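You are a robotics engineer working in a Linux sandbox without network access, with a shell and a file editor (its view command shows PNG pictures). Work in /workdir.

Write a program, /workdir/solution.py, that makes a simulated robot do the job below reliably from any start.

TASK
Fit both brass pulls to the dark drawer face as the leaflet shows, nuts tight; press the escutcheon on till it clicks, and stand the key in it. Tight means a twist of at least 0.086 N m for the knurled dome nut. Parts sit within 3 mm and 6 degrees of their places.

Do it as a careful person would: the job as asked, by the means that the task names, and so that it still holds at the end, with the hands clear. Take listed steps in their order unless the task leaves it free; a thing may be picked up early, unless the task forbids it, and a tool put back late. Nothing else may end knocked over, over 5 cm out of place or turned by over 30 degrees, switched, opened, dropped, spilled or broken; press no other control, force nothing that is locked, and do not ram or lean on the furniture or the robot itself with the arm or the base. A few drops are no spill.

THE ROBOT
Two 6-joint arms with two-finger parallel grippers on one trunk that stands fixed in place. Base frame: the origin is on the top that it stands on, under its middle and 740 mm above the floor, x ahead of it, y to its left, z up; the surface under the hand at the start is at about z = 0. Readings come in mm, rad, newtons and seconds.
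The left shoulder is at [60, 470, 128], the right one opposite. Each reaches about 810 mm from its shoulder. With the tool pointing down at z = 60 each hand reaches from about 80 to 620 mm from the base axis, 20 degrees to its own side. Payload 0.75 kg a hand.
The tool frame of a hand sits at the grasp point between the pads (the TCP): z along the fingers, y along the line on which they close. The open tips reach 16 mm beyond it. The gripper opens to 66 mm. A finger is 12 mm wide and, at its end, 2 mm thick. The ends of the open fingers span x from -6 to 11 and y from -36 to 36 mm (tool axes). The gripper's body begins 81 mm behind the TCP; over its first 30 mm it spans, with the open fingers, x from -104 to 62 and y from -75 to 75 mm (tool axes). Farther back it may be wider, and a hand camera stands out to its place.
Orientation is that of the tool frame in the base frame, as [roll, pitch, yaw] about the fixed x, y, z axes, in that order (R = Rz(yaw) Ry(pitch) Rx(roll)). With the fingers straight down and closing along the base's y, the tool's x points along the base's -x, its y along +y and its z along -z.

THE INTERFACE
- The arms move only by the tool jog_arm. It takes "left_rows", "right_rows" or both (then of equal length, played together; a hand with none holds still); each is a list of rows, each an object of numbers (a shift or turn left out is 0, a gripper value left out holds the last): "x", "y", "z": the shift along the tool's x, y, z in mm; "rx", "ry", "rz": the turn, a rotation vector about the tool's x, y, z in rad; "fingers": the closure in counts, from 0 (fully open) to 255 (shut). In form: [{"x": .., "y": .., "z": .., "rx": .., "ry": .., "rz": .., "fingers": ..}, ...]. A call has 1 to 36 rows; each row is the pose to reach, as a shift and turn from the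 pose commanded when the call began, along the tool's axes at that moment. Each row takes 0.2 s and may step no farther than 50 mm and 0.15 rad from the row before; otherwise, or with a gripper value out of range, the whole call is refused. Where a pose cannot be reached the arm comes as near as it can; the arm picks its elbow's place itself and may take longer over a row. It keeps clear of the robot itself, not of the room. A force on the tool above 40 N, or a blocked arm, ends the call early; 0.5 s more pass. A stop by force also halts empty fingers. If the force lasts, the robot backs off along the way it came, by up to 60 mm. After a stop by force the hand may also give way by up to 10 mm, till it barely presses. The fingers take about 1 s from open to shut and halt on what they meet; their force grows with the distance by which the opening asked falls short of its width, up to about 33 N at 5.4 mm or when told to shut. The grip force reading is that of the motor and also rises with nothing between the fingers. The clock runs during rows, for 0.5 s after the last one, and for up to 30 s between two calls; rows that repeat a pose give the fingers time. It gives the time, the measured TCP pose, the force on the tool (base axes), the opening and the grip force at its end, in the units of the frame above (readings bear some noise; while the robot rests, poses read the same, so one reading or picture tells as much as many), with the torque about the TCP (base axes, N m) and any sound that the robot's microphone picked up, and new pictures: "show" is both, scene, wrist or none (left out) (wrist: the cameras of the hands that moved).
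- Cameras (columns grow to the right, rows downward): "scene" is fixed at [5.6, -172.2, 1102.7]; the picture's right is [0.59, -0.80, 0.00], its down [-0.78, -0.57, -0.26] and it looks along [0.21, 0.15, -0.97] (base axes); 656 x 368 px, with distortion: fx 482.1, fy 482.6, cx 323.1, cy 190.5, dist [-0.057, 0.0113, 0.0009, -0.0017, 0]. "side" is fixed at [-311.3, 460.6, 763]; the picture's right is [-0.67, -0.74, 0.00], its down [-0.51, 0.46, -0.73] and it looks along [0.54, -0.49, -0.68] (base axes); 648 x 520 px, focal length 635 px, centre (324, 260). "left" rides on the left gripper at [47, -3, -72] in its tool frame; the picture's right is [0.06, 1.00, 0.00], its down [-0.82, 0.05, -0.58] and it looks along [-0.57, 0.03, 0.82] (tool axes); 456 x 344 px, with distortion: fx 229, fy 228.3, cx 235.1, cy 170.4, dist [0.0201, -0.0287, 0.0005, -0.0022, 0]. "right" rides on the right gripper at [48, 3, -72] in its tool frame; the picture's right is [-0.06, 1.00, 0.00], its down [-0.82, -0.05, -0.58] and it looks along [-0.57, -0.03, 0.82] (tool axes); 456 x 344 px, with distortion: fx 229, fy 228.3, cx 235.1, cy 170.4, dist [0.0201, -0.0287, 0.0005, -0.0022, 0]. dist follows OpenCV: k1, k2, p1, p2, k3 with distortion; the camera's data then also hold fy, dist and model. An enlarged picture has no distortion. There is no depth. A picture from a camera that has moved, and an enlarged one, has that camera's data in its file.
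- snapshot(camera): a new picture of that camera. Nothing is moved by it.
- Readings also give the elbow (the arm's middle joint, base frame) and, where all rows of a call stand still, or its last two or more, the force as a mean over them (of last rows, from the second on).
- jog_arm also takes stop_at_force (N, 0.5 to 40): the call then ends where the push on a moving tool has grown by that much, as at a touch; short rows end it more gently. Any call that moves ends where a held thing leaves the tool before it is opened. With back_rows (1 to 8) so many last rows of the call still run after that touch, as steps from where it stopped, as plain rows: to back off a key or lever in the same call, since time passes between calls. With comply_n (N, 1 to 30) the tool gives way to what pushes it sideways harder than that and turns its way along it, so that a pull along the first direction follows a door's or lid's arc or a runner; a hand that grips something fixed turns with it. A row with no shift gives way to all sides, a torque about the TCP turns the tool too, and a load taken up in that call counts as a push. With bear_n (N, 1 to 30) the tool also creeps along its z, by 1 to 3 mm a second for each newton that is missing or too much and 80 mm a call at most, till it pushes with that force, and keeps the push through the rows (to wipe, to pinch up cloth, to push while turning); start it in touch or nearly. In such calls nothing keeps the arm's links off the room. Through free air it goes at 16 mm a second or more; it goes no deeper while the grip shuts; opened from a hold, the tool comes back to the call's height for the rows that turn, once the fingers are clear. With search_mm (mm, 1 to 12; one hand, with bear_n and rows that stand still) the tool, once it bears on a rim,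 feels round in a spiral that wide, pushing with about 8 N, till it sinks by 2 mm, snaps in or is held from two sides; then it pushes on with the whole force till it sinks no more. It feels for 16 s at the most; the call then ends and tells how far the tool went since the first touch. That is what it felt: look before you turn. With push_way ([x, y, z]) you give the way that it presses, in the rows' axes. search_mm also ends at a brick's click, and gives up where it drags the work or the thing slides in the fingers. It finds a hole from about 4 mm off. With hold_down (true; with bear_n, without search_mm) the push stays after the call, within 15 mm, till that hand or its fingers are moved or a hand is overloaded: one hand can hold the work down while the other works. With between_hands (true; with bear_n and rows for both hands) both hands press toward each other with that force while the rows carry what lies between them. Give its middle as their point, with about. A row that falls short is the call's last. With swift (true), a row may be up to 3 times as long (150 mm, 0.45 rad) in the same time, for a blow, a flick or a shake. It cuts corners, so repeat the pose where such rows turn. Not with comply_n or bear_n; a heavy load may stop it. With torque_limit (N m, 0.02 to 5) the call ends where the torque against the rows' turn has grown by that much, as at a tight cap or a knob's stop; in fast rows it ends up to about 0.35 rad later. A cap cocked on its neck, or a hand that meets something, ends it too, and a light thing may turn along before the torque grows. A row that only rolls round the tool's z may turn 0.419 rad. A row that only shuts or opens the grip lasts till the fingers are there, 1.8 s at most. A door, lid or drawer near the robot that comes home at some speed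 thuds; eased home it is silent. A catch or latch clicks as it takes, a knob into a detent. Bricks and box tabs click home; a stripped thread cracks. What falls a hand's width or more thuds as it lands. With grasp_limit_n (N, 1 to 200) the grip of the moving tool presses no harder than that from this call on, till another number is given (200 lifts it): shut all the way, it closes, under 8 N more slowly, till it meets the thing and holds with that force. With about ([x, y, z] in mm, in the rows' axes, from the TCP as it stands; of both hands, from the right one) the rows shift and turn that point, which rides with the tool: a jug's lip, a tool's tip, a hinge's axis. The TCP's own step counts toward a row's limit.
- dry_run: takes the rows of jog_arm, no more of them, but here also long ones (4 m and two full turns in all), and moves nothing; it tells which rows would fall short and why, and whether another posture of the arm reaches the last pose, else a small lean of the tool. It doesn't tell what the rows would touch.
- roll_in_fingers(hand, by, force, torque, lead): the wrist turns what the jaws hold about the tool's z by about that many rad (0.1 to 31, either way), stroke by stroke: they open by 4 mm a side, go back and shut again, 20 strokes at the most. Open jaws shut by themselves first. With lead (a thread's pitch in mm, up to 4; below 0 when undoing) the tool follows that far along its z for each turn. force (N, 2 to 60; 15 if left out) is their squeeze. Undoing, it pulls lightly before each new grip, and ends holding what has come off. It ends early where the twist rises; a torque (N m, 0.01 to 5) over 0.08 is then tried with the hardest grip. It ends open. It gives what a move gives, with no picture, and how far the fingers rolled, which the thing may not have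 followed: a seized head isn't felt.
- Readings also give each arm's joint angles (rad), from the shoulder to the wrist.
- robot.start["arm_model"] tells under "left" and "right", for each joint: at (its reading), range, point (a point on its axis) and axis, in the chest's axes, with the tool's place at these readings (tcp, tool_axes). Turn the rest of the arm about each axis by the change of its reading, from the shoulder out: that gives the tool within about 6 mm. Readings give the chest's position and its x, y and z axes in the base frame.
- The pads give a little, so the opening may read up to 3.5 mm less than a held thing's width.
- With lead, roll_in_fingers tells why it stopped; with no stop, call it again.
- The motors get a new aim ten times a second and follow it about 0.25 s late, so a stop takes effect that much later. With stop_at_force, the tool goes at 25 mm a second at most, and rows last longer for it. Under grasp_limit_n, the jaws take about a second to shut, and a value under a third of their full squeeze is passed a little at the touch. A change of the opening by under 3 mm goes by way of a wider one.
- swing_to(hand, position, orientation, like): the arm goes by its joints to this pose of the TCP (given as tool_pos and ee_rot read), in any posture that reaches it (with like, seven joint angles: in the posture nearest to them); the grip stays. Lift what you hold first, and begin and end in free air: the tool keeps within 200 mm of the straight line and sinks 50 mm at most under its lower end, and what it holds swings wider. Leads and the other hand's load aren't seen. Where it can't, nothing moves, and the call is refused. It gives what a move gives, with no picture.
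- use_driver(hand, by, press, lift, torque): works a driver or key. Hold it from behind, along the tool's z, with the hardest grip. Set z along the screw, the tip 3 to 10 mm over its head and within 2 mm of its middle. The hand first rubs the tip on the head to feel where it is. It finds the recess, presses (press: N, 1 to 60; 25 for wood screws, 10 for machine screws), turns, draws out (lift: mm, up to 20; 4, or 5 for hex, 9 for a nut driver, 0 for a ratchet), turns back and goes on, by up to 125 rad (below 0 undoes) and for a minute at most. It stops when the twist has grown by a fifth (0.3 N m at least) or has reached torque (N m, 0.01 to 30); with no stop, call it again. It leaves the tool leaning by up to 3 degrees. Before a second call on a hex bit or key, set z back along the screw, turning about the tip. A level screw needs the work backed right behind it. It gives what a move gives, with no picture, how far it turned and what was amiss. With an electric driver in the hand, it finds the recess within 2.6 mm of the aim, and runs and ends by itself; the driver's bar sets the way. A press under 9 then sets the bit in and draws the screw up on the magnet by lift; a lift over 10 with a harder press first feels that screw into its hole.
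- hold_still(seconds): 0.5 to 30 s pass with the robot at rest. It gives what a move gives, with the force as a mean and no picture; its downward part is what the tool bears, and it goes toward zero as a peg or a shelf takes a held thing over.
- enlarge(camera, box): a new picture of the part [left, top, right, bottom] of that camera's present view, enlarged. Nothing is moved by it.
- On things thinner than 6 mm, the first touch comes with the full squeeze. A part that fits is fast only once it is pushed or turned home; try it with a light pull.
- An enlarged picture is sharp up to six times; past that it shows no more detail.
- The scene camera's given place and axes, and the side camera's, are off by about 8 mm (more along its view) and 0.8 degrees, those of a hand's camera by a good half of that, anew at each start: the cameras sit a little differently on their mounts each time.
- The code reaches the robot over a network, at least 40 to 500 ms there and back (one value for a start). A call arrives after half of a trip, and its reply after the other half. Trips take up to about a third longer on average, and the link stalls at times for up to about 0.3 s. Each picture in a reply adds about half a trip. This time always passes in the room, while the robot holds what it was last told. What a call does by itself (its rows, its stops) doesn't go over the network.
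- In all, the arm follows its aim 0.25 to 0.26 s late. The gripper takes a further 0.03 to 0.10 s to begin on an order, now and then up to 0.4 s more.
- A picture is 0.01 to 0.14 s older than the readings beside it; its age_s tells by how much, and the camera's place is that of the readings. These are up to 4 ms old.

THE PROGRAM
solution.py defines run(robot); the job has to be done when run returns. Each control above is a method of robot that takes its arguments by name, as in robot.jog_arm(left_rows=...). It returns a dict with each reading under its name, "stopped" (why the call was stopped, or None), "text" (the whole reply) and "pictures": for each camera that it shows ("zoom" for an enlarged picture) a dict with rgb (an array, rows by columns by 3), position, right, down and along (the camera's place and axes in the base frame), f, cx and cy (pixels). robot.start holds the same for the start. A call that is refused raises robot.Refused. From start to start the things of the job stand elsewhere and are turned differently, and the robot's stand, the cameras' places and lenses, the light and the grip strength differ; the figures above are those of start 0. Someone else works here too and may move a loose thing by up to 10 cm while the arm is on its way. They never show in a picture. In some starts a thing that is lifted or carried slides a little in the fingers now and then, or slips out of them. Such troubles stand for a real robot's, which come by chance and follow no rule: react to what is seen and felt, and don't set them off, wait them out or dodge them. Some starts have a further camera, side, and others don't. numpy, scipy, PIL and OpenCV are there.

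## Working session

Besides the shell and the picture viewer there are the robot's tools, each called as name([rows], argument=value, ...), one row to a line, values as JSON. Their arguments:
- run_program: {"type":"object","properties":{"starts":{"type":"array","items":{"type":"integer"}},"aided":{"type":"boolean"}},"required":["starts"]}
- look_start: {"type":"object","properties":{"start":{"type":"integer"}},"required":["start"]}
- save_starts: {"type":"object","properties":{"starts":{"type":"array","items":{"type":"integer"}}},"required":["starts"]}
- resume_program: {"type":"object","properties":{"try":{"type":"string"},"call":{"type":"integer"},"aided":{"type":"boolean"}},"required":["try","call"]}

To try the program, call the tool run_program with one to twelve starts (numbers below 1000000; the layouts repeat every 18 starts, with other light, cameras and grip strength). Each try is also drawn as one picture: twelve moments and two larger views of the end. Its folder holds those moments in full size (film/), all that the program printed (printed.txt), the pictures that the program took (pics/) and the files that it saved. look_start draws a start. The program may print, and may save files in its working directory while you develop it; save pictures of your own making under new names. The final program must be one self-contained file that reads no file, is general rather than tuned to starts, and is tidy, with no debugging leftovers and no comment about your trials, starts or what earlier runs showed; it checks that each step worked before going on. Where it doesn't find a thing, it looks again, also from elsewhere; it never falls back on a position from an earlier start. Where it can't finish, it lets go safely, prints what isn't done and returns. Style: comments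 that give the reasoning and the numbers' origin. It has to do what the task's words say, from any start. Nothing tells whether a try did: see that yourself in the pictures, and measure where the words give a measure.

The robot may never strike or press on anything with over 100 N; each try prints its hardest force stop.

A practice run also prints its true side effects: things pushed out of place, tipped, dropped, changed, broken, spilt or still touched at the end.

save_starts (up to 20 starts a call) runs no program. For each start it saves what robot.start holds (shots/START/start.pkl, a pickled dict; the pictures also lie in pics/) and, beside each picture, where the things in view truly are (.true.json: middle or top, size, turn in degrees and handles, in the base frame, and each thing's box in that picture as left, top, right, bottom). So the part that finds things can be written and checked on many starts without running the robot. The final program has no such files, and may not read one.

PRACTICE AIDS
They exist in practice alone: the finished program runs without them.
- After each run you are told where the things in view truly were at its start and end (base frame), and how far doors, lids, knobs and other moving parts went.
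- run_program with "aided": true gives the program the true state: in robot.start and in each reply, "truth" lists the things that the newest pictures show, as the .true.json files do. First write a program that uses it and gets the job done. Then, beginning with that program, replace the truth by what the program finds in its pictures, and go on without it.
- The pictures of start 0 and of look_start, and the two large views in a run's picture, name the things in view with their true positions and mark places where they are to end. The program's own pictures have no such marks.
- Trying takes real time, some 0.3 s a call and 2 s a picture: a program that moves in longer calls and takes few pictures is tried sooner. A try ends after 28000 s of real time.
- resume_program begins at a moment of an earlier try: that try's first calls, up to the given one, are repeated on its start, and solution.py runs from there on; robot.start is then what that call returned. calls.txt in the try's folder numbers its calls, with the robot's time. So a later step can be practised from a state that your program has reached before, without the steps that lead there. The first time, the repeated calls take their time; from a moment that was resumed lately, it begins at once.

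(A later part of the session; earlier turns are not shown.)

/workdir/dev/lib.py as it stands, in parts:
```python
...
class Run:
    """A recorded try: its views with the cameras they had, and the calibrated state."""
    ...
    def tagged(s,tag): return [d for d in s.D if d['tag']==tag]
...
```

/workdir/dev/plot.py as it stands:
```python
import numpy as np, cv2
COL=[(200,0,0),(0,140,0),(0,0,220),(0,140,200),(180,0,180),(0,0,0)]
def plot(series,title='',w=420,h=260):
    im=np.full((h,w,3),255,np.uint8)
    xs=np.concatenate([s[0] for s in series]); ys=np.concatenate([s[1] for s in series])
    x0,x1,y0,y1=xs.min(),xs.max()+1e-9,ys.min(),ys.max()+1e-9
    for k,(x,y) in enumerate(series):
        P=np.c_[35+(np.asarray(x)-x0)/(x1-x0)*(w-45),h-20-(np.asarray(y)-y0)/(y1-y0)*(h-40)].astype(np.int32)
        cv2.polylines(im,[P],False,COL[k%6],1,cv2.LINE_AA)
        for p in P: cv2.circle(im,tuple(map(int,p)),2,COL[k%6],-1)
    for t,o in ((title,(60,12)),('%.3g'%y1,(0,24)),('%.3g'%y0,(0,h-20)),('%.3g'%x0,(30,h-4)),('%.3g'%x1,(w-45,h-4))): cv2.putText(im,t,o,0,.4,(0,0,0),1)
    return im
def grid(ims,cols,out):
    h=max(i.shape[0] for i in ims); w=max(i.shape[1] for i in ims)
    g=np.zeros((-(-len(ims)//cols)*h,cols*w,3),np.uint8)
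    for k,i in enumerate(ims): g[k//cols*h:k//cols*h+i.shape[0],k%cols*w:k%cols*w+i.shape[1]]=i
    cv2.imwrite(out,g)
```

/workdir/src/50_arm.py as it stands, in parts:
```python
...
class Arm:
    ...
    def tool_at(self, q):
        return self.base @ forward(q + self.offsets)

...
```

View /workdir/runs/017_start0/film.png

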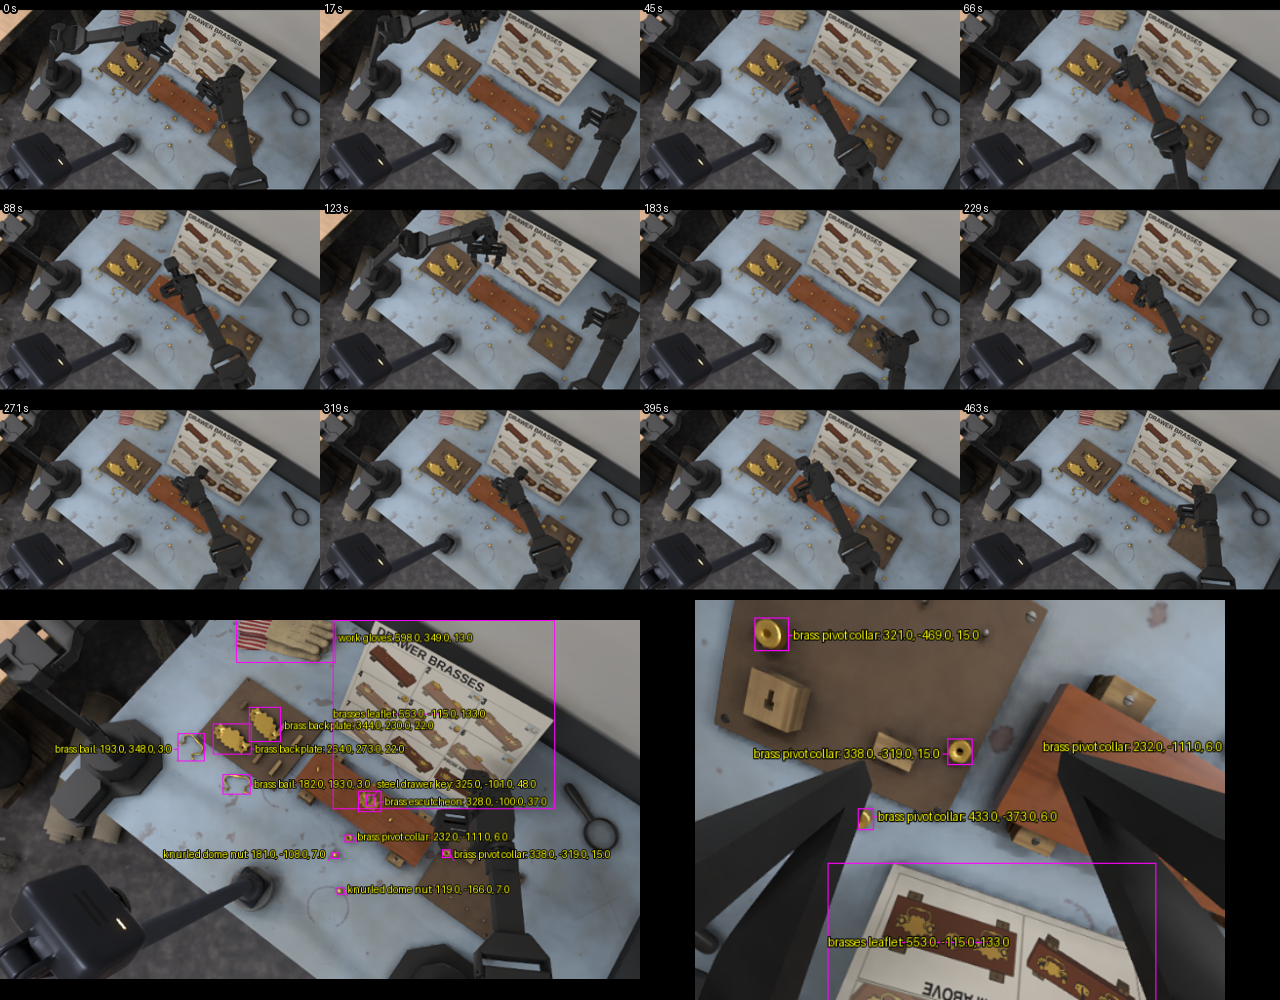

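```bash
cd /workdir && cut -c1-170 runs/017_start12/log.txt | head -130
```

```text
[101 175]  sighted right [ 372. -248.   55.] 17 -> (array([ 366., -247.,   55.]), 23)
[104 177]  identify ['key'] [ 366. -247.   55.] -> 0.81 key [ 365.5 -246.8   10.9] y91 t2
[104 177] stock b272,474/105 b361,-198/53 b208,186/69 b100,-205/19 b276,-92/15 b353,477/107 b210,12/19 b167,-346/19 b499,-240/20 b405,74/16 b76,-55/17 b393,27/20 b240,344
[104 177] face [310.8 107.3  36. ] y-89 t0 cpu 45
[104 177] CHECK escutcheon
[107 184]  sighted left [205. 357.  10.] 50 -> None
[109 186]  sighted left [220. 343.  10.] 73 -> (array([219., 350.,  10.]), 79)
[112 189]  identify ['bac', 'bai', 'esc'] [219. 350.  10.] -> 0.94 bail [228.7 366.5  17.3] y-35 t16
[115 199]  sighted right [ 361. -199.   10.] 53 -> (array([ 362., -199.,   10.]), 53)
[118 202]  identify ['bac', 'bai', 'esc'] [ 362. -199.   10.] -> 0.94 escutcheon [ 359.2 -199.2    9.4] y-91 t2
[118 202]  PICK escutcheon right [ 359.2 -199.2    9.4] y-91 t2 tool t2 q5 -0.9
[121 210]    fit pick escutcheon [ 359.  -199.3    9.2] y-91 t2 0.94
[123 213]    settle 0.28 in 1 [0.9 0.5 4.2]
[124 215]    sink 5.7 [-0.6 -0.9  1. ] [-3 -2  6]
[125 216]    shut 36.4
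[126 218]   held [ 2.3  1.4 16.3] y0 t180 gap 36.4 33.2
[126 218] CHECK mount escutcheon
[126 218]  MOUNT escutcheon right [322.8 107.5  36. ]
[128 222]    fit measure_held escutcheon [329.6  43.6  82.9] y-89 t0 0.92
[128 222]   in hand moved [-0.8 -0.   0.4] [ 0.3 -0.1 -0.1] gap 36.4
[138 237]    settle 2.30 in 9 [-1.3 -2.2 -1.8]
[139 239]    sink 9.5 [-0.5  0.5 -3.1] [ 0  1 10]
[140 241]    sink -6.0 [-0.3 -1.2  5.6] [-3 -3 -4]
[142 244]    fit measure_held escutcheon [331.   41.   76.7] y-90 t2 0.67
[142 244]   in hand moved [-0.2  0.1 -0.4] [-0.   0.8  1. ] gap 36.4
[152 259]    settle 2.06 in 9 [-1.5 -1.7 -1.6]
[153 261]    sink 9.5 [-0.   0.9 -2.6] [-2 -4  8]
[154 262]    sink -6.0 [0.2 1.1 9.7] [-2 -5 -5]
[163 276]    settle 5.34 in 9 [ 2.7 -4.7 -1.2]
[164 278]    sink 9.5 [-1.4  1.  -3.1] [-4 -7  7]
[165 279]    sink -6.0 [-1.4  2.5  8.3] [ 8 17  0]
[174 292]    settle 1.38 in 9 [-1.1 -1.3 -2.3]
[175 294]    sink 9.5 [ 0.7  1.1 -2.1] [ 6 11 13]
[176 296]    sink -6.0 [0.4 1.2 7.2] [ 5 10 -2]
[185 309]    settle 0.79 in 9 [-0.8 -0.7 -2.3]
[186 311]    sink 9.5 [ 1.9  0.4 -2.7] [-5 -9  8]
[187 313]    sink -6.0 [ 2.  -0.8  4.2] [ 0  1 -4]
[196 326]    settle 4.39 in 9 [-2.7 -3.8 -2. ]
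[197 328]    sink 9.5 [ 1.4 -1.  -1.6] [ 2  5 11]
[198 330]    sink -6.0 [ 2.4 -0.6  8.4] [ 4  9 -2]
[200 333]    fit measure_held escutcheon [335.5  42.9  75.8] y-89 t3 0.69
[200 333]   in hand moved [-0.6 -0.   0. ] [ 0.1  1.8 -0.3] gap 36.4
[210 348]    settle 2.08 in 9 [-0.9 -2.3 -3.1]
[211 350]    sink 9.5 [-0.1 -0.9 -3. ] [ 2  4 12]
[212 351]    sink -6.0 [ 0.4 -0.5  5.6] [ 2  8 -2]
[221 364]    settle 1.96 in 9 [-1.3 -2.  -3.4]
[222 366]    sink 9.5 [-0.  -2.8 -3.3] [-1 -1 12]
[223 368]    sink -6.0 [ 1.6 -2.5  8.4] [ 7 16 -1]
[232 381]    settle 3.61 in 9 [-1.7 -3.6 -3. ]
[233 383]    sink 9.5 [-0.9 -2.2 -3.1] [-5 -8  8]
[234 385]    sink -6.0 [-0.3 -1.9  8.6] [ 2  7 -2]
[243 397]    settle 2.68 in 9 [-2.4 -1.9 -3.4]
[244 399]    sink 9.5 [-1.  -1.3 -3.5] [-3 -8  9]
[245 401]    sink -6.0 [-0.5 -1.6 11.7] [-4 -6 -3]
[254 414]    settle 2.79 in 9 [-1.3 -3.  -3.3]
[255 416]    sink 9.5 [-0.6 -1.1 -3.4] [-3 -6 10]
[256 417]    sink -6.0 [-0.6 -2.2  4.3] [ 1 -2 -4]
[256 417] TROUBLE the escutcheon does not go on
[256 417] CHECK recover
[257 419]  PUT escutcheon right [135.6  -6.8   1. ] y-111 t2 tool t-0
[260 427]    sink 5.1 [134.  -12.2   0.3] [-2 -9 11]
[265 432] CHECK escutcheon
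[268 440]  sighted left [208. 187.  10.] 70 -> (array([210., 188.,  10.]), 70)
[271 442]  identify ['bac', 'bai', 'esc'] [210. 188.  10.] -> 0.96 bail [224.2 189.1   2.8] y-79 t3
[275 455]  sighted right [136. -10.   1.] 53 -> (array([132., -14.,  10.]), 50)
[278 457]  identify ['bac', 'bai', 'esc'] [132. -14.  10.] -> 0.97 escutcheon [132.6 -12.2   0.9] y-111 t2
[278 457]  PICK escutcheon left [132.6 -12.2   0.9] y-111 t2 tool t2 q5 0.5
[282 470]    fit pick escutcheon [132.7 -11.8   0.3] y-111 t1 0.97
[289 480]    settle 0.52 in 6 [ 0.4 -1.4  3.6]
[290 481]    sink 5.1 [ 0.3 -0.4  0.4] [-2  7  7]
[291 483]    shut 36.3
[292 484]   held [ 3.5 -1.4 15.7] y180 t180 gap 36.3 32.7
[292 484] CHECK mount escutcheon
[292 484]  MOUNT escutcheon left [322.8 107.5  36. ]
[294 489]    fit measure_held escutcheon [323.2 106.7  70.6] y-89 t1 0.96
[294 489]   in hand moved [-0.4 -0.  -0.1] [-0.1  0.5  0.1] gap 36.3
[304 502]    settle 0.70 in 9 [ 0.7 -1.   2.6]
[305 504]    !! ["left joints allow a turn about the tool's z of: [2.443, -3.491]", 'heard: snap']
[305 504]    sink 9.5 [ 0.1 -0.2 -5.3] [-3  4  2]
[306 506]    sink 6.2 [ 0.1 -0.2 -5.4] [-5  7  9]
[312 514]    settle 0.32 in 2 [ 1.  -0.8  5.4]
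[316 518]    fit check_seat escutcheon [322.7 107.1  36. ] y-89 t0 0.95
[316 518] DONE escutcheon
[316 518] CHECK key
[316 518]  PICK key right [ 365.5 -246.8   10.9] y-89 t2 tool t8 q5 0.7
[320 526]    fit pick key [ 365.2 -246.3   10.9] y-89 t2 0.82
[325 533]    settle 0.23 in 4 [0.4 0.4 3.8]
[326 535]    sink 3.8 [-1.9 -1.4 -3.6] [-4 -4  0]
[327 536]    shut 3.1
[328 538]   held [ 7.5  0.  53.2] y-90 t172 gap 3.1 32.8
[328 538] CHECK mount key
[328 538]  MOUNT key right [322.8 107.5  23.6]
[330 542]    fit measure_held key [330.2  37.4  89.6] y-90 t2 0.66
[330 542]   in hand moved [-0.  -0.9 -1.8] [0.5 0.8 0.8] gap 3.1
[340 556]    settle 11.73 in 9 [  2.3 -11.6  -1.1]
[340 556] TROUBLE the key has slipped in the fingers
[340 556] CHECK recover
[341 557]    !! ["right joints allow a turn about the tool's z of: [1.92, -4.014]", 'heard: pop']
[378 606] stock b273,473/106 b276,-92/15 b99,-205/18 b208,187/70 b355,477/108 b167,-346/19 b500,-240/20 b211,12/19 b223,352/76 b73,-57/18 b394,30/18 b401,74/19
[378 606] CHECK key
[412 653] stock b272,474/105 b208,186/70 b100,-205/19 b275,-92/16 b358,474/106 b210,12/18 b166,-347/20 b499,-240/20 b218,346/71 b404,73/16 b75,-56/17 b393,27/20
[448 706] stock b273,474/104 b208,186/69 b100,-205/18 b210,12/19 b357,475/106 b75,-54/15 b278,-92/18 b404,73/15 b244,334/33 b210,342/64 b167,-346/20 b395,31/17 b498,-240/
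[448 706] TROUBLE no key is to be found
[448 706] Traceback (most recent call last):
  File "solution.py", line 2167, in run
    _run(robot)
    ~~~~^^^^^^^
  File "solution.py", line 2044, in run
    fitter.work()
    ~~~~~~~~~~~^^
  File "solution.py", line 2039, in work
    self.fit_all(kind)
    ~~~~~~~~~~~~^^^^^^
  File "solution.py", line 2024, in fit_all
    self.advance(kind)
    ~~~~~~~~~~~~^^^^^^
  File "solution.py", line 2117, in g
    r=f(*a,**k)
  File "solution.py", line 2002, in advance
    thing = self.find(kind)
  File "solution.py", line 1738, in find
    raise Missing(f"no {kind.name} is to be found")
<run_path>.Missing: no key is to be found

[448 706] END cpu 76
```

```bash
cd /workdir && cat src/30_shapes.py src/40_parts.py; cat src/70_plans.py
```

```text
# ---------------------------------------------------------------- shapes
# Every shape tells, for rays from one origin (in its own axes), by how many mm they
# miss it; rays that hit it give a negative number. On its outline that is zero.

def mirrored(half):
    half = np.array(half, float)
    return np.r_[half, half[::-1] * (-1, 1)]


def ring(x, y, radius, count=24):
    angles = np.arange(count) * 2 * np.pi / count
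    return np.c_[x + radius * np.cos(angles), y + radius * np.sin(angles)]


def rectangle(x0, x1, y0, y1):
    return np.array([(x0, y0), (x1, y0), (x1, y1), (x0, y1)], float)


class Figure:
    """Signed distance from a plane figure with holes, tabulated on a fine grid."""

    def __init__(self, corners, holes=(), cell=0.1, margin=6):
        self.cell = cell
        self.low = corners.min(0) - margin
        self.last = np.ceil((corners.max(0) + margin - self.low) / cell)
        grid = np.zeros(self.last[::-1].astype(int) + 1, np.uint8)
        for loop, value in [(corners, 1)] + [(hole, 0) for hole in holes]:
            cv2.fillPoly(grid, [np.int32(np.rint((loop - self.low) / cell * 16))], value, shift=4)
        outside, inside = (cv2.distanceTransform(g, cv2.DIST_L2, cv2.DIST_MASK_PRECISE)
                           for g in (1 - grid, grid))
        self.table = cv2.GaussianBlur((outside - inside + grid) * np.float32(cell), (0, 0), 1)

    def __call__(self, x, y):
        u, v = (x - self.low[0]) / self.cell, (y - self.low[1]) / self.cell
        cu, cv = np.clip(u, 0, self.last[0] - 1.001), np.clip(v, 0, self.last[1] - 1.001)
        i, j = cv.astype(int), cu.astype(int)
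        a, b, t = cv - i, cu - j, self.table
        return ((1 - a) * ((1 - b) * t[i, j] + b * t[i, j + 1])
                + a * ((1 - b) * t[i + 1, j] + b * t[i + 1, j + 1])
                + np.hypot(u - cu, v - cv) * self.cell)


def crossing(origin, rays, heights):
    """x and y of rays where they pass the given heights."""
    steep = np.where(np.abs(rays[:, 2]) < 1e-3, 1e-3, rays[:, 2])
    reach = (np.asarray(heights) - origin[2]) / steep[:, None]
    return origin[0] + reach * rays[:, :1], origin[1] + reach * rays[:, 1:2]


class Sheet:
    """A flat part; its underside is at z = 0."""

    def __init__(self, corners, holes, thickness):
        self.figure = Figure(corners, holes)
        self.heights = np.linspace(0, thickness, 3)
        x, y = (g.ravel() for g in np.mgrid[-60:61:3.0, -60:61:3.0])
        flat = np.r_[corners, np.c_[x, y][self.figure(x, y) < 0]]
        self.cloud = np.concatenate([np.c_[flat, np.full(len(flat), z)] for z in (0, thickness)])

    def miss(self, origin, rays):
        return self.figure(*crossing(origin, rays, self.heights)).min(1)


class Lathe:
    """A round part about z, from its profile of (radius, height), taken as solid."""

    def __init__(self, profile):
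        profile = np.array(profile, float)
        self.figure = Figure(mirrored(profile), cell=0.05)
        self.cloud = np.concatenate([np.c_[ring(0, 0, r, 16), np.full(16, z)] for r, z in profile])
        self.middle = middle_of(self)
        self.reach = np.linalg.norm(self.cloud - self.middle, axis=1).max()

    def miss(self, origin, rays):
        along = rays @ (self.middle - origin)
        for span in (self.reach, self.reach / 8):       # coarse, then fine
            along = along[:, None] + np.linspace(-span, span, 17)
            points = origin + along[..., None] * rays[:, None]
            gap = self.figure(np.hypot(points[..., 0], points[..., 1]), points[..., 2])
            along = along[np.arange(len(rays)), gap.argmin(1)]
        return gap.min(1)


class Wire:
    """A part of round section, from chains of (x, y, z, radius): a row of spheres."""

    def __init__(self, *chains):
        beads = []
        for chain in map(np.array, chains):
            run = np.r_[0, np.cumsum(np.linalg.norm(np.diff(chain[:, :3], axis=0), axis=1))]
            places = np.linspace(0, run[-1], int(run[-1] / 0.7) + 2)
            beads.append(np.array([np.interp(places, run, column) for column in chain.T]).T)
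        beads = np.concatenate(beads)
        self.centres, self.radii = beads[:, :3], beads[:, 3]
        self.cloud = np.concatenate([self.centres[::2] + self.radii[::2, None] * way
                                     for way in np.r_[np.eye(3), -np.eye(3)]])

    def miss(self, origin, rays):
        offset = self.centres - origin
        across = np.maximum((offset ** 2).sum(1) - (rays @ offset.T) ** 2, 0)
        return (np.sqrt(across) - self.radii).min(1)


def middle_of(shape):
    return (shape.cloud.min(0) + shape.cloud.max(0)) / 2


def miss_of(shape, pose, camera, local_rays):
    """By how much a camera's rays miss the shape at that pose."""
    seen = pose.inverse() @ camera
    return shape.miss(seen.p, local_rays @ seen.R.T)


# ---------------------------------------------------------------- the work
# Sizes in mm, measured in enlarged pictures. The drawer face and the parts share their
# axes when fitted: x along the row of studs, y away from the robot, z up.

FACE_HEIGHT = 36.0
FACE_HALF = np.array([175.0, 52.0])
STUD_HEIGHT = 21.0
STUD = Lathe([(0, 0), (2.4, 0), (2.4, 20.2), (1.7, STUD_HEIGHT), (0, STUD_HEIGHT)])
STUDS = np.array([(x, 4.0, 0.0) for x in (-143, -67, 67, 143)])
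KEYHOLE = np.array([0.0, 12.0, 0.0])
PIN_HEIGHT = 5.5
TRAY_HEIGHT, REST_HEIGHT = 9.0, 19.0        # the trays, and the wooden rests on them


class Kind:
    """A sort of part: its shape, and the attitudes that it may be found lying in.

    Metal seen at a grazing angle mirrors what is round it and loses its own colour.
    shining lists what still shows it, as seen from above, the side and below."""

    def __init__(self, name, shape, attitudes, shining=None, metal="brass"):
        self.name, self.shape, self.attitudes, self.metal = name, shape, attitudes, metal
        self.shining = shining or [shape] * 3
        self.round = isinstance(shape, Lathe)
        self.middle = middle_of(shape)
        self.size = 2 * np.linalg.norm(shape.cloud - self.middle, axis=1).max()

    def shine(self, way):
        """What shines when seen from that direction, in the part's axes."""
        return self.shining[1 - round(unit(way)[2] / 1.4)]

    def misses(self, pose, camera, rays):
        """By how much a camera's rays miss the whole part, and what shines of it."""
        shine = self.shine(pose.inverse()(camera.p))
        whole = miss_of(self.shape, pose, camera, rays)
        return whole, whole if shine is self.shape else miss_of(shine, pose, camera, rays)

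    def outline_miss(self, pose, camera, rays):
        """Either outline may show as an edge, so the nearer one counts."""
        whole, shine = self.misses(pose, camera, rays)
        return np.where(np.abs(whole) < np.abs(shine), whole, shine)

    def lowest(self, pose):
        return float(pose(self.shape.cloud)[:, 2].min())

    @cached_property
    def silhouettes(self):
        """(mm per cell, pattern per attitude) as seen from above. A pattern adds up to
        1 over a band inside the outline and to -1 over a band outside it."""
        cell = float(np.clip(self.size / 60, 0.5, 1.2))
        half = int((self.size / 2 + 4) / cell)
        x, y = np.mgrid[-half:half + 1, -half:half + 1] * cell
        rays = unit(np.stack([x, y, np.full(x.shape, -2000.0)], -1)).reshape(-1, 3)
        patterns = []
        for axes in self.attitudes:
            shine = self.shine(axes[2])
            miss = shine.miss(middle_of(shine) + 2000 * axes[2], rays @ axes).reshape(x.shape)
            inside, outside = (miss < 0) & (miss > -5), (miss > 1) & (miss < 4)
            patterns.append(np.float32(inside / inside.sum() - outside / outside.sum()))
        return cell, patterns


def turned_round(count, attitude=np.eye(3)):
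    return [turn(UP * 2 * np.pi * n / count) @ attitude for n in range(count)]


ON_NECK_AND_RIM, ON_SIDE, ON_HEAD = (turn(X_AXIS * np.radians(angle)) for angle in (48, 90, 180))

# Origin: on the underside, between the holes.
PLATE = Kind("backplate", Sheet(mirrored([
    (0, 28), (7, 25), (11, 19.6), (13, 19), (14.5, 19.5), (20.5, 23), (22, 23.2), (23, 22.3),
    (26.3, 16.5), (28, 14.8), (35, 13.2), (37, 13.2), (47, 17.4), (48.5, 17.1), (49.3, 15.8),
    (47, 6), (52, 1), (52.2, 0), (52, -1), (46, -6), (46.7, -12.6), (46.2, -14), (45, -14.6),
    (36, -13), (31, -19), (29.7, -19.6), (28.5, -19.3), (20, -15), (14.8, -20.7),
    (13.5, -21.3), (6, -19), (0, -24)]), [ring(38, 0, 3), ring(-38, 0, 3)], 2.0), turned_round(36))

# Origin: on the underside, in the round of the keyhole.
ESCUTCHEON = Kind("escutcheon", Sheet(mirrored([
    (0, 24), (3.3, 22), (5.3, 16.8), (6.3, 16.3), (7.3, 16.7), (9.7, 19.2), (10.5, 19.2),
    (11.2, 18.6), (12.7, 13), (16.3, 11.3), (17.7, 11.3), (22.6, 14.7), (23.6, 14.3), (22.5, 5),
    (25, 0), (22, -5), (22.2, -11.6), (21.4, -12.3), (17.1, -10.8), (14.7, -15.9), (13.8, -16.3),
    (9.6, -12.6), (7, -17.4), (6.1, -17.8), (2.8, -15.8), (0, -20)]),
    [ring(16, 0, 1.7), ring(-16, 0, 1.7), ring(0, 0, 3.3), rectangle(-1.7, 1.7, -10.6, 0)], 1.6),
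    turned_round(48))

# Origin: between the pivot ends, on the wire's axis. Half of it, as (x, y, radius):
HALF_BAIL = [(31.5, 0, 2), (25, 0, 2), (22.2, -1.2, 2), (21, -4, 2), (21, -9, 2), (22.5, -12, 2),
             (29.5, -18.5, 2), (31.5, -21.5, 2), (32, -24.5, 2), (31.3, -27.5, 2), (28, -33.5, 2),
             (25, -36.7, 2), (21, -38, 2), (14.5, -38, 2), (12.5, -38, 2.8), (11, -38, 2.6),
             (6, -38, 3.6), (4, -38, 4), (0, -38, 4)]
BAIL = Kind("bail", Wire(*([(side * x, y, 0, r) for x, y, r in HALF_BAIL] for side in (-1, 1))),
            turned_round(36))

# Origin: in the middle of the underside. The collar stands on its narrow neck.
COLLAR_TOP = [(9, 11.7), (8.2, 12.5), (0, 12.5)]
COLLAR_SHAPE = Lathe([(0, 0), (4.3, 0), (4.3, 5.3), (9, 5.3)] + COLLAR_TOP)
COLLAR = Kind("collar", COLLAR_SHAPE,
              [np.eye(3), ON_HEAD] + turned_round(8, ON_SIDE) + turned_round(8, ON_NECK_AND_RIM),
              [Lathe([(0, 11.3), (9, 11.3)] + COLLAR_TOP), COLLAR_SHAPE,
               Lathe([(0, 5.3), (9, 5.3), (9, 5.9), (0, 5.9)])])
NUT_TOP = [(7.45, 7.6), (6.5, 9), (5.9, 11.2), (4.2, 13), (1.8, 13.9), (0, 14.1)]
NUT_SHAPE = Lathe([(0, 0), (7.45, 0)] + NUT_TOP)
NUT = Kind("nut", NUT_SHAPE, [np.eye(3)] + turned_round(12, ON_SIDE),
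           [Lathe([(0, 3), (7.45, 3)] + NUT_TOP), NUT_SHAPE, NUT_SHAPE])

# Origin: at the shank's foot. The oval bow and the bit lie in the y-z plane.
BOW_MIDDLE = 49.0
BOW = [(0, 11 * np.sin(a), BOW_MIDDLE + 8.4 * np.cos(a), 2.05) for a in np.linspace(0, 2 * np.pi, 41)]
FERRULE = [(0, 0, BOW_MIDDLE - 9, 2.2), (0, 0, BOW_MIDDLE - 12, 3.4)]
KEY = Kind("key", Wire(BOW, FERRULE, [(0, 0, BOW_MIDDLE - 12, 2.2), (0, 0, 2.2, 2.2)]),
           turned_round(24)[:12], [Wire(BOW, FERRULE)] * 3, "steel")


# ---------------------------------------------------------------- fitting parts to pictures

def refined(kind, pose, views, spread, reaches, axes=np.eye(3)):
    """The pose at which the part's outline falls on the pictures' edges.

    spread is how far it may shift (mm) and turn (rad) along the given axes; reaches
    lists, round by round, how far from the outline edges are sought."""
    def moved(x):
        R = turn(axes @ x[3:]) @ pose.R
        return Pose(R, pose(kind.middle) + axes @ x[:3] - R @ kind.middle)

    def misfit(x):
        trial = moved(x)
        return np.concatenate([kind.outline_miss(trial, view.camera, rays) for view, rays in sights])

    x = np.zeros(6)
    for within in reaches:
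        sights = [(view, edges_near(kind, moved(x), view, within)) for view in views]
        x, _ = robust_fit(misfit, x, spread, [within / 2, within / 4, within / 8], np.zeros(6))
    return moved(x)


def edges_near(kind, pose, view, within, most=150):
    """Rays to the edges of metal that pass near the part's outline."""
    rays = view.local_rays(view.edges(kind.metal))
    offset = view.camera.inverse()(pose(kind.middle))
    rays = rays[np.linalg.norm(np.cross(rays, offset), axis=1) < kind.size / 2 + within]
    return thinned(rays[np.abs(kind.outline_miss(pose, view.camera, rays)) < within], most)


def agreement(kind, pose, views):
    """How well the part at that pose explains the pictures: 1 if it is all metal just
    inside its outline and none just outside, 0 if there is no telling the two apart."""
    scores = []
    for view in views:
        corners = view.pixels(pose(kind.shape.cloud))
        low, high = corners.min(0), corners.max(0)
        low, high = low - 0.12 * (high - low).max(), high + 0.12 * (high - low).max()
        pixels = np.stack(np.meshgrid(*np.linspace(low, high, 90).T), -1).reshape(-1, 2)
        metal, plain = view.sample(view.mask(kind.metal), pixels)
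        whole, shine = kind.misses(pose, view.camera, view.local_rays(pixels))
        inside, outside = plain & (shine < -0.2) & (shine > -1.6), plain & (whole > 0.3) & (whole < 1.7)
        if min(inside.sum(), outside.sum()) > 20:
            scores.append(metal[inside].mean() - metal[outside].mean())
    return float(np.mean(scores)) if scores else 0.0


# ---------------------------------------------------------------- choosing grips

class Hold:
    """How a kind of part is held, and how it goes to its seat. All in mm.

    tips: where the middle of the fingertips goes, in the part's axes. The pads close
    along the part's y, and on flat parts reach a little below the underside.
    across: that point's x in the tool frame; the pads' middle is at 3.2, but a nut
    has to sit on the wrist's axis.
    opening, release: the gaps for taking it and for letting go.
    shut: the range of gaps that read with it held, which is its width less the pads' give.
    entry: how far above its seat it first meets the studs, lugs, pins or keyhole."""

    def __init__(self, tips, across, opening, release, shut, entry):
        self.tips, self.point = np.array(tips, float), np.array([across, 0, TIPS])
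        self.opening, self.release, self.shut, self.entry = opening, release, shut, entry

    def holds(self, gap):
        return self.shut[0] < gap < self.shut[1]


HOLDS = {PLATE: Hold((0, 2, -1.5), 3.2, 64, 60, (45, 53), 21),
         BAIL: Hold((0, -38, -3.3), 3.2, 24, 18, (3.5, 9.5), 4),
         COLLAR: Hold((0, 0, 5), 2.2, 34, 28, (14.5, 18.5), 19),
         NUT: Hold((0, 0, 0.7), 0.0, 34, 24, (11, 15), 6.5),
         ESCUTCHEON: Hold((0, 1.4, -0.7), 3.2, 56, 52, (34, 45), 5.5),
         KEY: Hold((0, 0, BOW_MIDDLE), 3.2, 24, 20, (0.5, 7), 14)}

# The hand tips this far about its closing line before its body comes near the bench.
TILTS = (-0.62, -0.55, -0.45, -0.25, 0.0, 0.25, 0.5, 0.62, 0.7, 0.77)
# Where the round parts' widest band is, and how far from upright they still fall upright:
# they would tip over at 27 and 51 degrees, going by their base and centre of mass.
WAIST = {COLLAR: 8.9, NUT: 5.0}
RIGHTS_ITSELF = {COLLAR: 0.26, NUT: 0.45}
NUT_SWING = 2.7         # the wrist rolls this far to either side of its middle


def placed(axes, point, place):
    """The pose with these axes that has its point at the place."""
    return Pose(axes, place - axes @ point)


def square_grips(kind, pose):
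    """The (cost, tool pose) of every hold in which a part that lies so can be fitted."""
    hold = HOLDS[kind]
    if kind is KEY:
        # Flat on the bow, with the tips 8 mm past its middle. Tipping adds to the reach.
        return [(2 * abs(tilt), placed(pose.R @ hand_axes(yaw, tilt), hold.point - 8 * UP, pose(hold.tips)))
                for yaw in (-np.pi / 2, np.pi / 2) for tilt in np.linspace(-0.9, 0.9, 13)]
    if not kind.round:
        return [(0, placed(pose.R @ hand_axes(yaw, 0), hold.point, pose(hold.tips))) for yaw in (0, np.pi)]
    return [(0, placed(hand_axes(yaw, 0), hold.point, pose(hold.tips))) for yaw in AROUND if pose.tilt < 0.2]


def tipped_grips(kind, pose):
    """The same for holds that only serve to move a part on the bench.

    The hand tips about its closing line: to lean away from the mast or the leaflet,
    or, across the axis of a round part that is not upright, to turn that over."""
    if kind is KEY:
        return []
    if not kind.round:
        return [(3 * abs(tilt), placed(pose.R @ hand_axes(yaw, tilt), pivot, pose(HOLDS[kind].tips)))
                for yaw in (0, np.pi) for tilt in (-0.45, -0.25, 0.25, 0.5)
                for pivot in [np.array([3.2 + 3 * np.sign(tilt), 0, TIPS])]]
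    heading = angle_about(UP, X_AXIS, pose.R[:, 2])
    found = []
    for yaw, tilt in product((heading, heading + np.pi) if 0.2 < pose.tilt < 2.9 else AROUND, TILTS):
        tool = placed(hand_axes(yaw, tilt), (3.2, 0, TIPS - 4), pose(UP * WAIST[kind]))
        sunk = kind.lowest(pose) + 1 - tool(finger_points(0, [0]))[:, 2].min()
        found.append((3 * abs(tilt), tool.raised(max(sunk, 0))))
    return found


def is_square(held):
    """Whether a part's top faces the palm, going by its pose in the tool frame."""
    return angle_between(held.R[:, 2], -UP) < 0.2


def clutter(thing, tool):
    """How unlike the ground round the part it looks where the fingertips would land."""
    landing = tool(finger_points(HOLDS[thing.kind].opening, [0]))
    around = thing.place + np.c_[ring(0, 0, thing.radius), np.zeros(24)]
    costs = [0.0]
    for view in thing.views:
        colours = np.stack([view.warm, view.yellow], -1)
        (usual, _), (found, plain) = (view.sample(colours, view.pixels(p)) for p in (around, landing))
        costs += list(np.abs(found - np.median(usual, axis=0)).sum(1)[plain])
    return 6 * float(np.mean(costs))


def ways_to_take(room, arms, thing, grips):
    """The (cost, arm, tool pose) of those grips that an arm can get."""
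    hold, ways = HOLDS[thing.kind], []
    for cost, tool in grips(thing.kind, thing.pose):
        if thing.kind is not KEY:       # which would be in its own way
            cost += room.finger_squeeze(tool, (hold.opening, hold.shut[0])) + clutter(thing, tool)
        ways += [(cost + room.squeeze(arm, tool, 20), arm, tool) for arm in arms if cost < np.inf]
    return [way for way in ways if way[0] < np.inf]


def seating(arm, kind, held, seat):
    """The tool's pose that has the part, held so in the tool frame, on its seat."""
    if not kind.round:
        return seat @ held.inverse()
    heading = angle_about(UP, X_AXIS, seat.p - arm.shoulder)
    return placed(hand_axes(heading + NUT_SWING * (kind is NUT), 0), held.p, seat.p)


def direct_plan(room, thing, ways, seats):
    """The best (cost, arm, tool pose, seat) that takes a part straight to a seat, or None."""
    kind, plans = thing.kind, []
    for (cost, arm, tool), seat in product(ways, seats):
        there = seating(arm, kind, tool.inverse() @ thing.pose, seat)
        cost += room.squeeze(arm, there, HOLDS[kind].entry + 10) + length(seat.p - thing.place) / 50
        plans.append((cost, arm, tool, seat))
    return min((plan for plan in plans if plan[0] < np.inf), key=lambda plan: plan[0], default=None)


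def fallen(kind, pose):
    """How a part comes to lie when let go on the bench, or None if that is uncertain."""
    tilt = 0.0 if pose.tilt < RIGHTS_ITSELF.get(kind, 0.2) else np.pi / 2
    if tilt and not (kind.round and abs(pose.tilt - tilt) < 0.26):
        return None
    axis = pose.R[:, 2]
    wanted = unit(axis * (1, 1, 0)) * np.sin(tilt) + UP * np.cos(tilt)
    lying = placed(aligning(axis, wanted) @ pose.R, kind.middle, pose(kind.middle))
    return lying.raised(-kind.lowest(lying))


def moves_left(room, arms, thing, seats):
    """About how many more times a part has to be set down before it can be fitted."""
    if thing.pose.tilt < 0.2:
        ways = ways_to_take(room, arms, thing, square_grips)
        plan = direct_plan(room, thing, ways, seats)
        # Nearer the line between the arms, the other one is likelier to take over.
        return plan[0] / 20 if plan else 1 + abs(thing.place[1]) / 1000 + 0.5 * (not ways)
    righting = [cost for cost, _, tool in ways_to_take(room, arms, thing, tipped_grips)
                for tilt in (TILTS[0], TILTS[-1])
                if angle_between(hand_axes(0, tilt) @ tool.R.T @ thing.pose.R[:, 2], UP) < RIGHTS_ITSELF[thing.kind]]
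    return 2 + min(righting, default=20) / 20


def resting_plan(room, arms, kind, choices, seats):
    """The best (arm, choice's index, tool pose) for setting a part down on the bare bench.

    choices lists (cost, arm, the part's pose in the tool frame). This serves to pass a
    part to the other arm and to right one that lies on its side or its head. Places and
    turns are drawn at random, more of the places from where both arms reach."""
    spots = room.cells[(room.space > 20) & (room.x > 40) & (room.x < 560) & (np.abs(room.y) < 480)]
    odds = np.where((np.abs(spots[:, 1]) < 100) & (spots[:, 0] < 400), 8.0, 1.0)
    groups = {}         # by how the part comes to lie
    for (index, (cost, arm, held)), tilt in product(enumerate(choices), TILTS):
        pose = Pose(hand_axes(0, tilt)) @ held
        lying = fallen(kind, pose)
        if lying and not (tilt and is_square(held)):
            cost += 6 * abs(lying.tilt - pose.tilt) + abs(tilt)
            groups.setdefault(round(lying.tilt), []).append((cost, index, tilt))
    cloud = thinned(kind.shape.cloud, 80)
    fingers = finger_points(HOLDS[kind].opening, (0, 12))
    for steps, group in sorted(groups.items()) if len(spots) else []:
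        drawn, plans = [], []
        for spot in DICE.choice(spots, 4000, p=odds / odds.sum()):
            cost, index, tilt = group[DICE.integers(len(group))]
            _, arm, held = choices[index]
            tool = placed(hand_axes(DICE.uniform(-np.pi, np.pi), tilt), held(kind.middle), spot)
            points = tool(np.r_[held(cloud), fingers])
            tool, free = tool.raised(-points[:, 2].min()), room.at(room.space, points).min()
            if free > 8 and arm.reaches(tool):
                drawn.append((cost + 25 / min(free, 35), index, tool))
        for cost, index, tool in sorted(drawn, key=lambda item: item[0] + abs(item[2].p[1]) / 100):
            _, arm, held = choices[index]
            cost += room.squeeze(arm, tool, 20)
            if cost < np.inf:
                left = moves_left(room, arms, Thing.known(kind, fallen(kind, tool @ held)), seats)
                plans.append((left + cost / 20, arm, index, tool))
                if len(plans) >= 250 or sum(plan[0] < steps + 0.9 for plan in plans) >= 20:
                    break
        if plans:
            return min(plans, key=lambda plan: plan[0])[1:]
    raise Trouble(f"there is no way to take the {kind.name} and set it down")
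```

```bash
cd /workdir && cat > dev/u1.py <<'E'
import sys; sys.path.insert(0,'dev')
from lib import *
r=Run(sys.argv[1]); A,B=int(sys.argv[2]),int(sys.argv[3])
print([a.shoulder for a in r.arms],[a.base.p for a in r.arms],[a.offsets*57.3 for a in r.arms])
for d in r.tagged('follow'):
    if A<=d['n']<=B:
        a=r.arms[d['arm']=='right']
        print(d['n'],len(d['path']),'goal',np.round(d['path'][-1],3).tolist(),'aim-goal',np.round((d['aim']-d['path'][-1])*1000).astype(int),'q-goal',np.round((d['q']-d['path'][-1])*1000).astype(int),a.tool_at(d['q'])((0,0,16)).round(1),np.round(d['F']).astype(int))
        rep=r.R[d['n']][2]
        t=[l for l in rep['text'].splitlines() if not l.startswith(('left_','right_','time','chest','left joints','right joints'))]
        if t: print('    ',t)
E
python dev/u1.py 017_start12 126 141; python dev/u1.py 017_start12 326 341;  python dev/u1.py 017_start12 294 305
```

```text
[array([ 59.9, 470.1, 127.9]), array([  59.9, -469.9,  127.9])] [array([ 57.93, 474.88, 128.69]), array([  70.79, -470.29,  125.86])] [array([ 1.5 , -0.32,  0.28, -1.46,  2.32,  4.76]), array([ 0.68,  0.07, -0.31,  1.95,  1.09,  2.73])]
126 4 goal [0.736, 0.294, 1.811, -0.024, 1.039, -0.861] aim-goal [  0 -28 -18   0   2   0] q-goal [-1  0 -2  1  6 -3] [ 362.  -197.3   29.5] [-1  0 -5]
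127 11 goal [1.092, 1.017, 0.331, -0.04, 1.782, -0.538] aim-goal [  4  -7 -20  -2   2   6] q-goal [  1 -20  45   1 -22  -3] [330.8  44.9  84.1] [ -6 -12  -2]
129 5 goal [1.147, 1.091, 0.331, -0.036, 1.712, -0.481] aim-goal [  0  -7 -20   0   0   0] q-goal [ 2 -4  6  0 -7 -2] [305.9  70.2  42.8] [2 4 4]
130 1 goal [1.147, 1.309, -0.105, -0.036, 1.706, -0.483] aim-goal [ -4  -7 -19   0   1   0] q-goal [   0 -309  636   -3 -324    9] [323.8 107.3  41.2] [ 6 13  6]
131 1 goal [1.148, 1.297, -0.079, -0.039, 1.697, -0.473] aim-goal [  4  -3 -24   0   2   0] q-goal [  -1 -296  609    0 -312    8] [323.5 106.6  41.3] [ -5 -14  -1]
132 1 goal [1.148, 1.297, -0.079, -0.039, 1.697, -0.481] aim-goal [  5   2 -29   0   7  -6] q-goal [   0 -278  575    0 -290    6] [323.5 107.4  40.9] [0 1 2]
133 1 goal [1.148, 1.297, -0.079, -0.038, 1.697, -0.475] aim-goal [  0   6 -34   0  12  -2] q-goal [   1 -284  593    1 -312    3] [323.4 109.1  39.5] [1 1 1]
134 1 goal [1.147, 1.296, -0.079, -0.037, 1.697, -0.471] aim-goal [ -5   6 -34   0  16  -2] q-goal [   1 -286  589   -1 -292    5] [322.1 106.2  41. ] [ -7 -14   1]
135 1 goal [1.148, 1.297, -0.079, -0.038, 1.697, -0.481] aim-goal [ -5   6 -34   0  17 -10] q-goal [   0 -292  603    1 -306    6] [322.7 106.8  40.8] [ 5 14  7]
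136 1 goal [1.147, 1.297, -0.079, -0.037, 1.697, -0.475] aim-goal [ -6   6 -34   0  17  -4] q-goal [   1 -291  601    0 -305    0] [322.8 106.9  40.8] [2 6 4]
137 1 goal [1.147, 1.297, -0.079, -0.037, 1.697, -0.475] aim-goal [ -6   6 -34   0  17  -4] q-goal [   1 -291  601    0 -305    0] [322.8 106.9  40.8] [3 8 5]
138 1 goal [1.147, 1.297, -0.079, -0.037, 1.697, -0.475] aim-goal [ -6   6 -34   0  17  -4] q-goal [   0 -291  600    1 -303    5] [322.7 106.7  40.8] [0 2 3]
139 4 goal [1.148, 1.021, 0.52, -0.037, 1.394, -0.469] aim-goal [ -1   6 -19   0   8  -4] q-goal [ -1   0 -25   4   4  -1] [323.6 109.3  39.5] [ 0  1 10]
140 3 goal [1.147, 1.012, 0.496, -0.032, 1.397, -0.47] aim-goal [ -1 -41 -19   0   8  -4] q-goal [ 0 -5  0 -4 13  0] [323.8 107.7  48.2] [-3 -3 -4]
141 8 goal [1.091, 1.017, 0.331, -0.037, 1.787, -0.537] aim-goal [ -1   7 -19   0   0  -4] q-goal [ -3  -4  39   0 -19  -4] [332.6  42.4  76.9] [ -5 -12  -2]
[array([ 59.9, 470.1, 127.9]), array([  59.9, -469.9,  127.9])] [array([ 57.93, 474.88, 128.69]), array([  70.79, -470.29,  125.86])] [array([ 1.5 , -0.32,  0.28, -1.46,  2.32,  4.76]), array([ 0.68,  0.07, -0.31,  1.95,  1.09,  2.73])]
326 2 goal [0.657, 0.09, 2.022, -0.1, 0.885, 0.641] aim-goal [  0   7 -15   0   8  -4] q-goal [ 0 10  0  0  7 -5] [ 368.2 -249.2   48.8] [-4 -4  0]
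328 4 goal [0.659, 0.066, 1.988, -0.096, 0.956, 0.634] aim-goal [  0 -22 -29   2  17 -14] q-goal [ -1   3 -11   5  17 -15] [ 368.1 -247.7   70.6] [-2  0 -4]
329 12 goal [1.13, 0.946, 0.331, -0.165, 1.801, 1.038] aim-goal [  4   2 -30  -2  17   5] q-goal [ 1  8 -5 -1 16  1] [333.2  39.2 125.4] [ -4 -10  -1]
331 4 goal [1.193, 1.042, 0.331, -0.175, 1.699, 1.097] aim-goal [  0   2 -30   0  -1   5] q-goal [ 5  3 -5  2  4  1] [308.3  75.5  73.1] [-3 -8  1]
332 1 goal [1.192, 1.179, 0.061, -0.173, 1.684, 1.098] aim-goal [ -5   2 -30   0  -1  -4] q-goal [  -4 -146  302   -3 -114   16] [323.2  94.5  72.5] [-2 -2  9]
333 1 goal [1.193, 1.179, 0.061, -0.176, 1.684, 1.1] aim-goal [  4   6 -34   0  17 -14] q-goal [  -6 -161  331    0 -131   14] [323.5  94.1  72.4] [ 1  5 11]
334 1 goal [1.193, 1.179, 0.061, -0.175, 1.684, 1.1] aim-goal [  8   6 -34   0  17 -18] q-goal [  -6 -166  340   -4 -135   14] [324.3  93.4  72.8] [ -6 -18   4]
335 1 goal [1.194, 1.179, 0.061, -0.18, 1.684, 1.1] aim-goal [ 12   6 -34   0  17 -21] q-goal [  -7 -168  346   -4 -140   14] [324.5  93.5  72.6] [ 3  3 12]
336 1 goal [1.196, 1.179, 0.061, -0.184, 1.684, 1.1] aim-goal [ 15   6 -34   0  17 -21] q-goal [  -6 -162  333   -7 -130   12] [324.8  93.1  72.8] [ -5 -21   3]
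337 1 goal [1.193, 1.179, 0.061, -0.175, 1.684, 1.1] aim-goal [ 19   6 -34   2  17 -21] q-goal [  -3 -163  337  -14 -135    9] [324.9  93.6  72.6] [ 3  2 10]
338 1 goal [1.192, 1.178, 0.062, -0.175, 1.684, 1.109] aim-goal [ 19   6 -34   7  17  -8] q-goal [  -5 -169  348  -12 -142   13] [325.4  93.2  72.7] [ 3 -2 10]
339 1 goal [1.193, 1.179, 0.061, -0.175, 1.684, 1.1] aim-goal [ 19   6 -34  12  17 -21] q-goal [  -5 -159  328  -10 -130    9] [325.2  93.6  72.8] [ -6 -20   3]
340 1 goal [1.196, 1.179, 0.061, -0.185, 1.684, 1.108] aim-goal [ 19   6 -34   7  17  -8] q-goal [  -8 -166  342   -5 -138   11] [325.3  93.4  72.7] [ 4  3 12]
341 1 goal [1.189, 1.013, 0.403, -0.19, 1.546, 1.12] aim-goal [  8 -17 -19   7  10  -8] q-goal [ -4   8 -18  -2  32  -9] [326.5  88.2  72.9] [4 7 8]
     ['heard: pop']
[array([ 59.9, 470.1, 127.9]), array([  59.9, -469.9,  127.9])] [array([ 57.93, 474.88, 128.69]), array([  70.79, -470.29,  125.86])] [array([ 1.5 , -0.32,  0.28, -1.46,  2.32,  4.76]), array([ 0.68,  0.07, -0.31,  1.95,  1.09,  2.73])]
295 2 goal [-0.972, 0.418, 1.536, 0.021, 1.133, 0.526] aim-goal [ 0 -6  0  0 -1  0] q-goal [-4  2  1 -1 -1 -3] [322.6 103.4  50.1] [ 1 -1  3]
296 1 goal [-0.971, 0.425, 1.551, 0.021, 1.105, 0.523] aim-goal [ 5 -6  0  0 -1  0] q-goal [ 0  8 -6  1  6  1] [324.8 104.2  41.7] [-1 -1  2]
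297 1 goal [-0.971, 0.428, 1.546, 0.021, 1.111, 0.524] aim-goal [  0 -35   3   0  -1   0] q-goal [ 0  4  2 -1  0  1] [324.  104.8  41.4] [ 5 -5 -2]
298 1 goal [-0.971, 0.428, 1.546, 0.02, 1.111, 0.524] aim-goal [  0 -38 -15   0  -1   0] q-goal [ 0 -3  1  0 -4  0] [325.2 103.5  44.7] [ 0  0 -5]
299 1 goal [-0.971, 0.426, 1.549, 0.02, 1.107, 0.524] aim-goal [  0 -11   2   0  -1   0] q-goal [ 0  0  8  3 -6  0] [324.2 105.6  41.5] [1 0 1]
300 1 goal [-0.973, 0.423, 1.554, 0.024, 1.101, 0.524] aim-goal [ -4 -36 -15   0  -1   0] q-goal [-2  2 -5 -1  2  0] [324.3 102.5  44.2] [ 0 -1 -3]
301 1 goal [-0.972, 0.424, 1.553, 0.023, 1.102, 0.524] aim-goal [  5 -37  -3   0  -1   0] q-goal [-2 -4  1 -1  0  1] [323.7 103.4  45.2] [ 2 -3 -2]
302 1 goal [-0.972, 0.424, 1.554, 0.022, 1.102, 0.525] aim-goal [  6 -11  -8   0  -1   0] q-goal [-1  1 -2  3 -1 -1] [324.7 103.6  43.5] [-1  2  2]
303 1 goal [-0.973, 0.423, 1.554, 0.025, 1.101, 0.524] aim-goal [  2 -34  -3   0  -1   0] q-goal [-1  1 -1  1 -2 -1] [324.9 103.4  43.7] [ 4 -6 -1]
304 1 goal [-0.974, 0.422, 1.555, 0.026, 1.099, 0.522] aim-goal [  2 -35  -2   0  -1   0] q-goal [ 0  1 -3  0  0  0] [324.9 103.4  43.8] [ 4 -6 -2]
305 4 goal [-0.974, 0.445, 1.552, 0.026, 1.1, 0.522] aim-goal [  2 -11  -7   0  -1   0] q-goal [ 0 -4  1  1 -5 -2] [324.4 104.2  35.8] [-3  4  2]
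     ['heard: snap']
```

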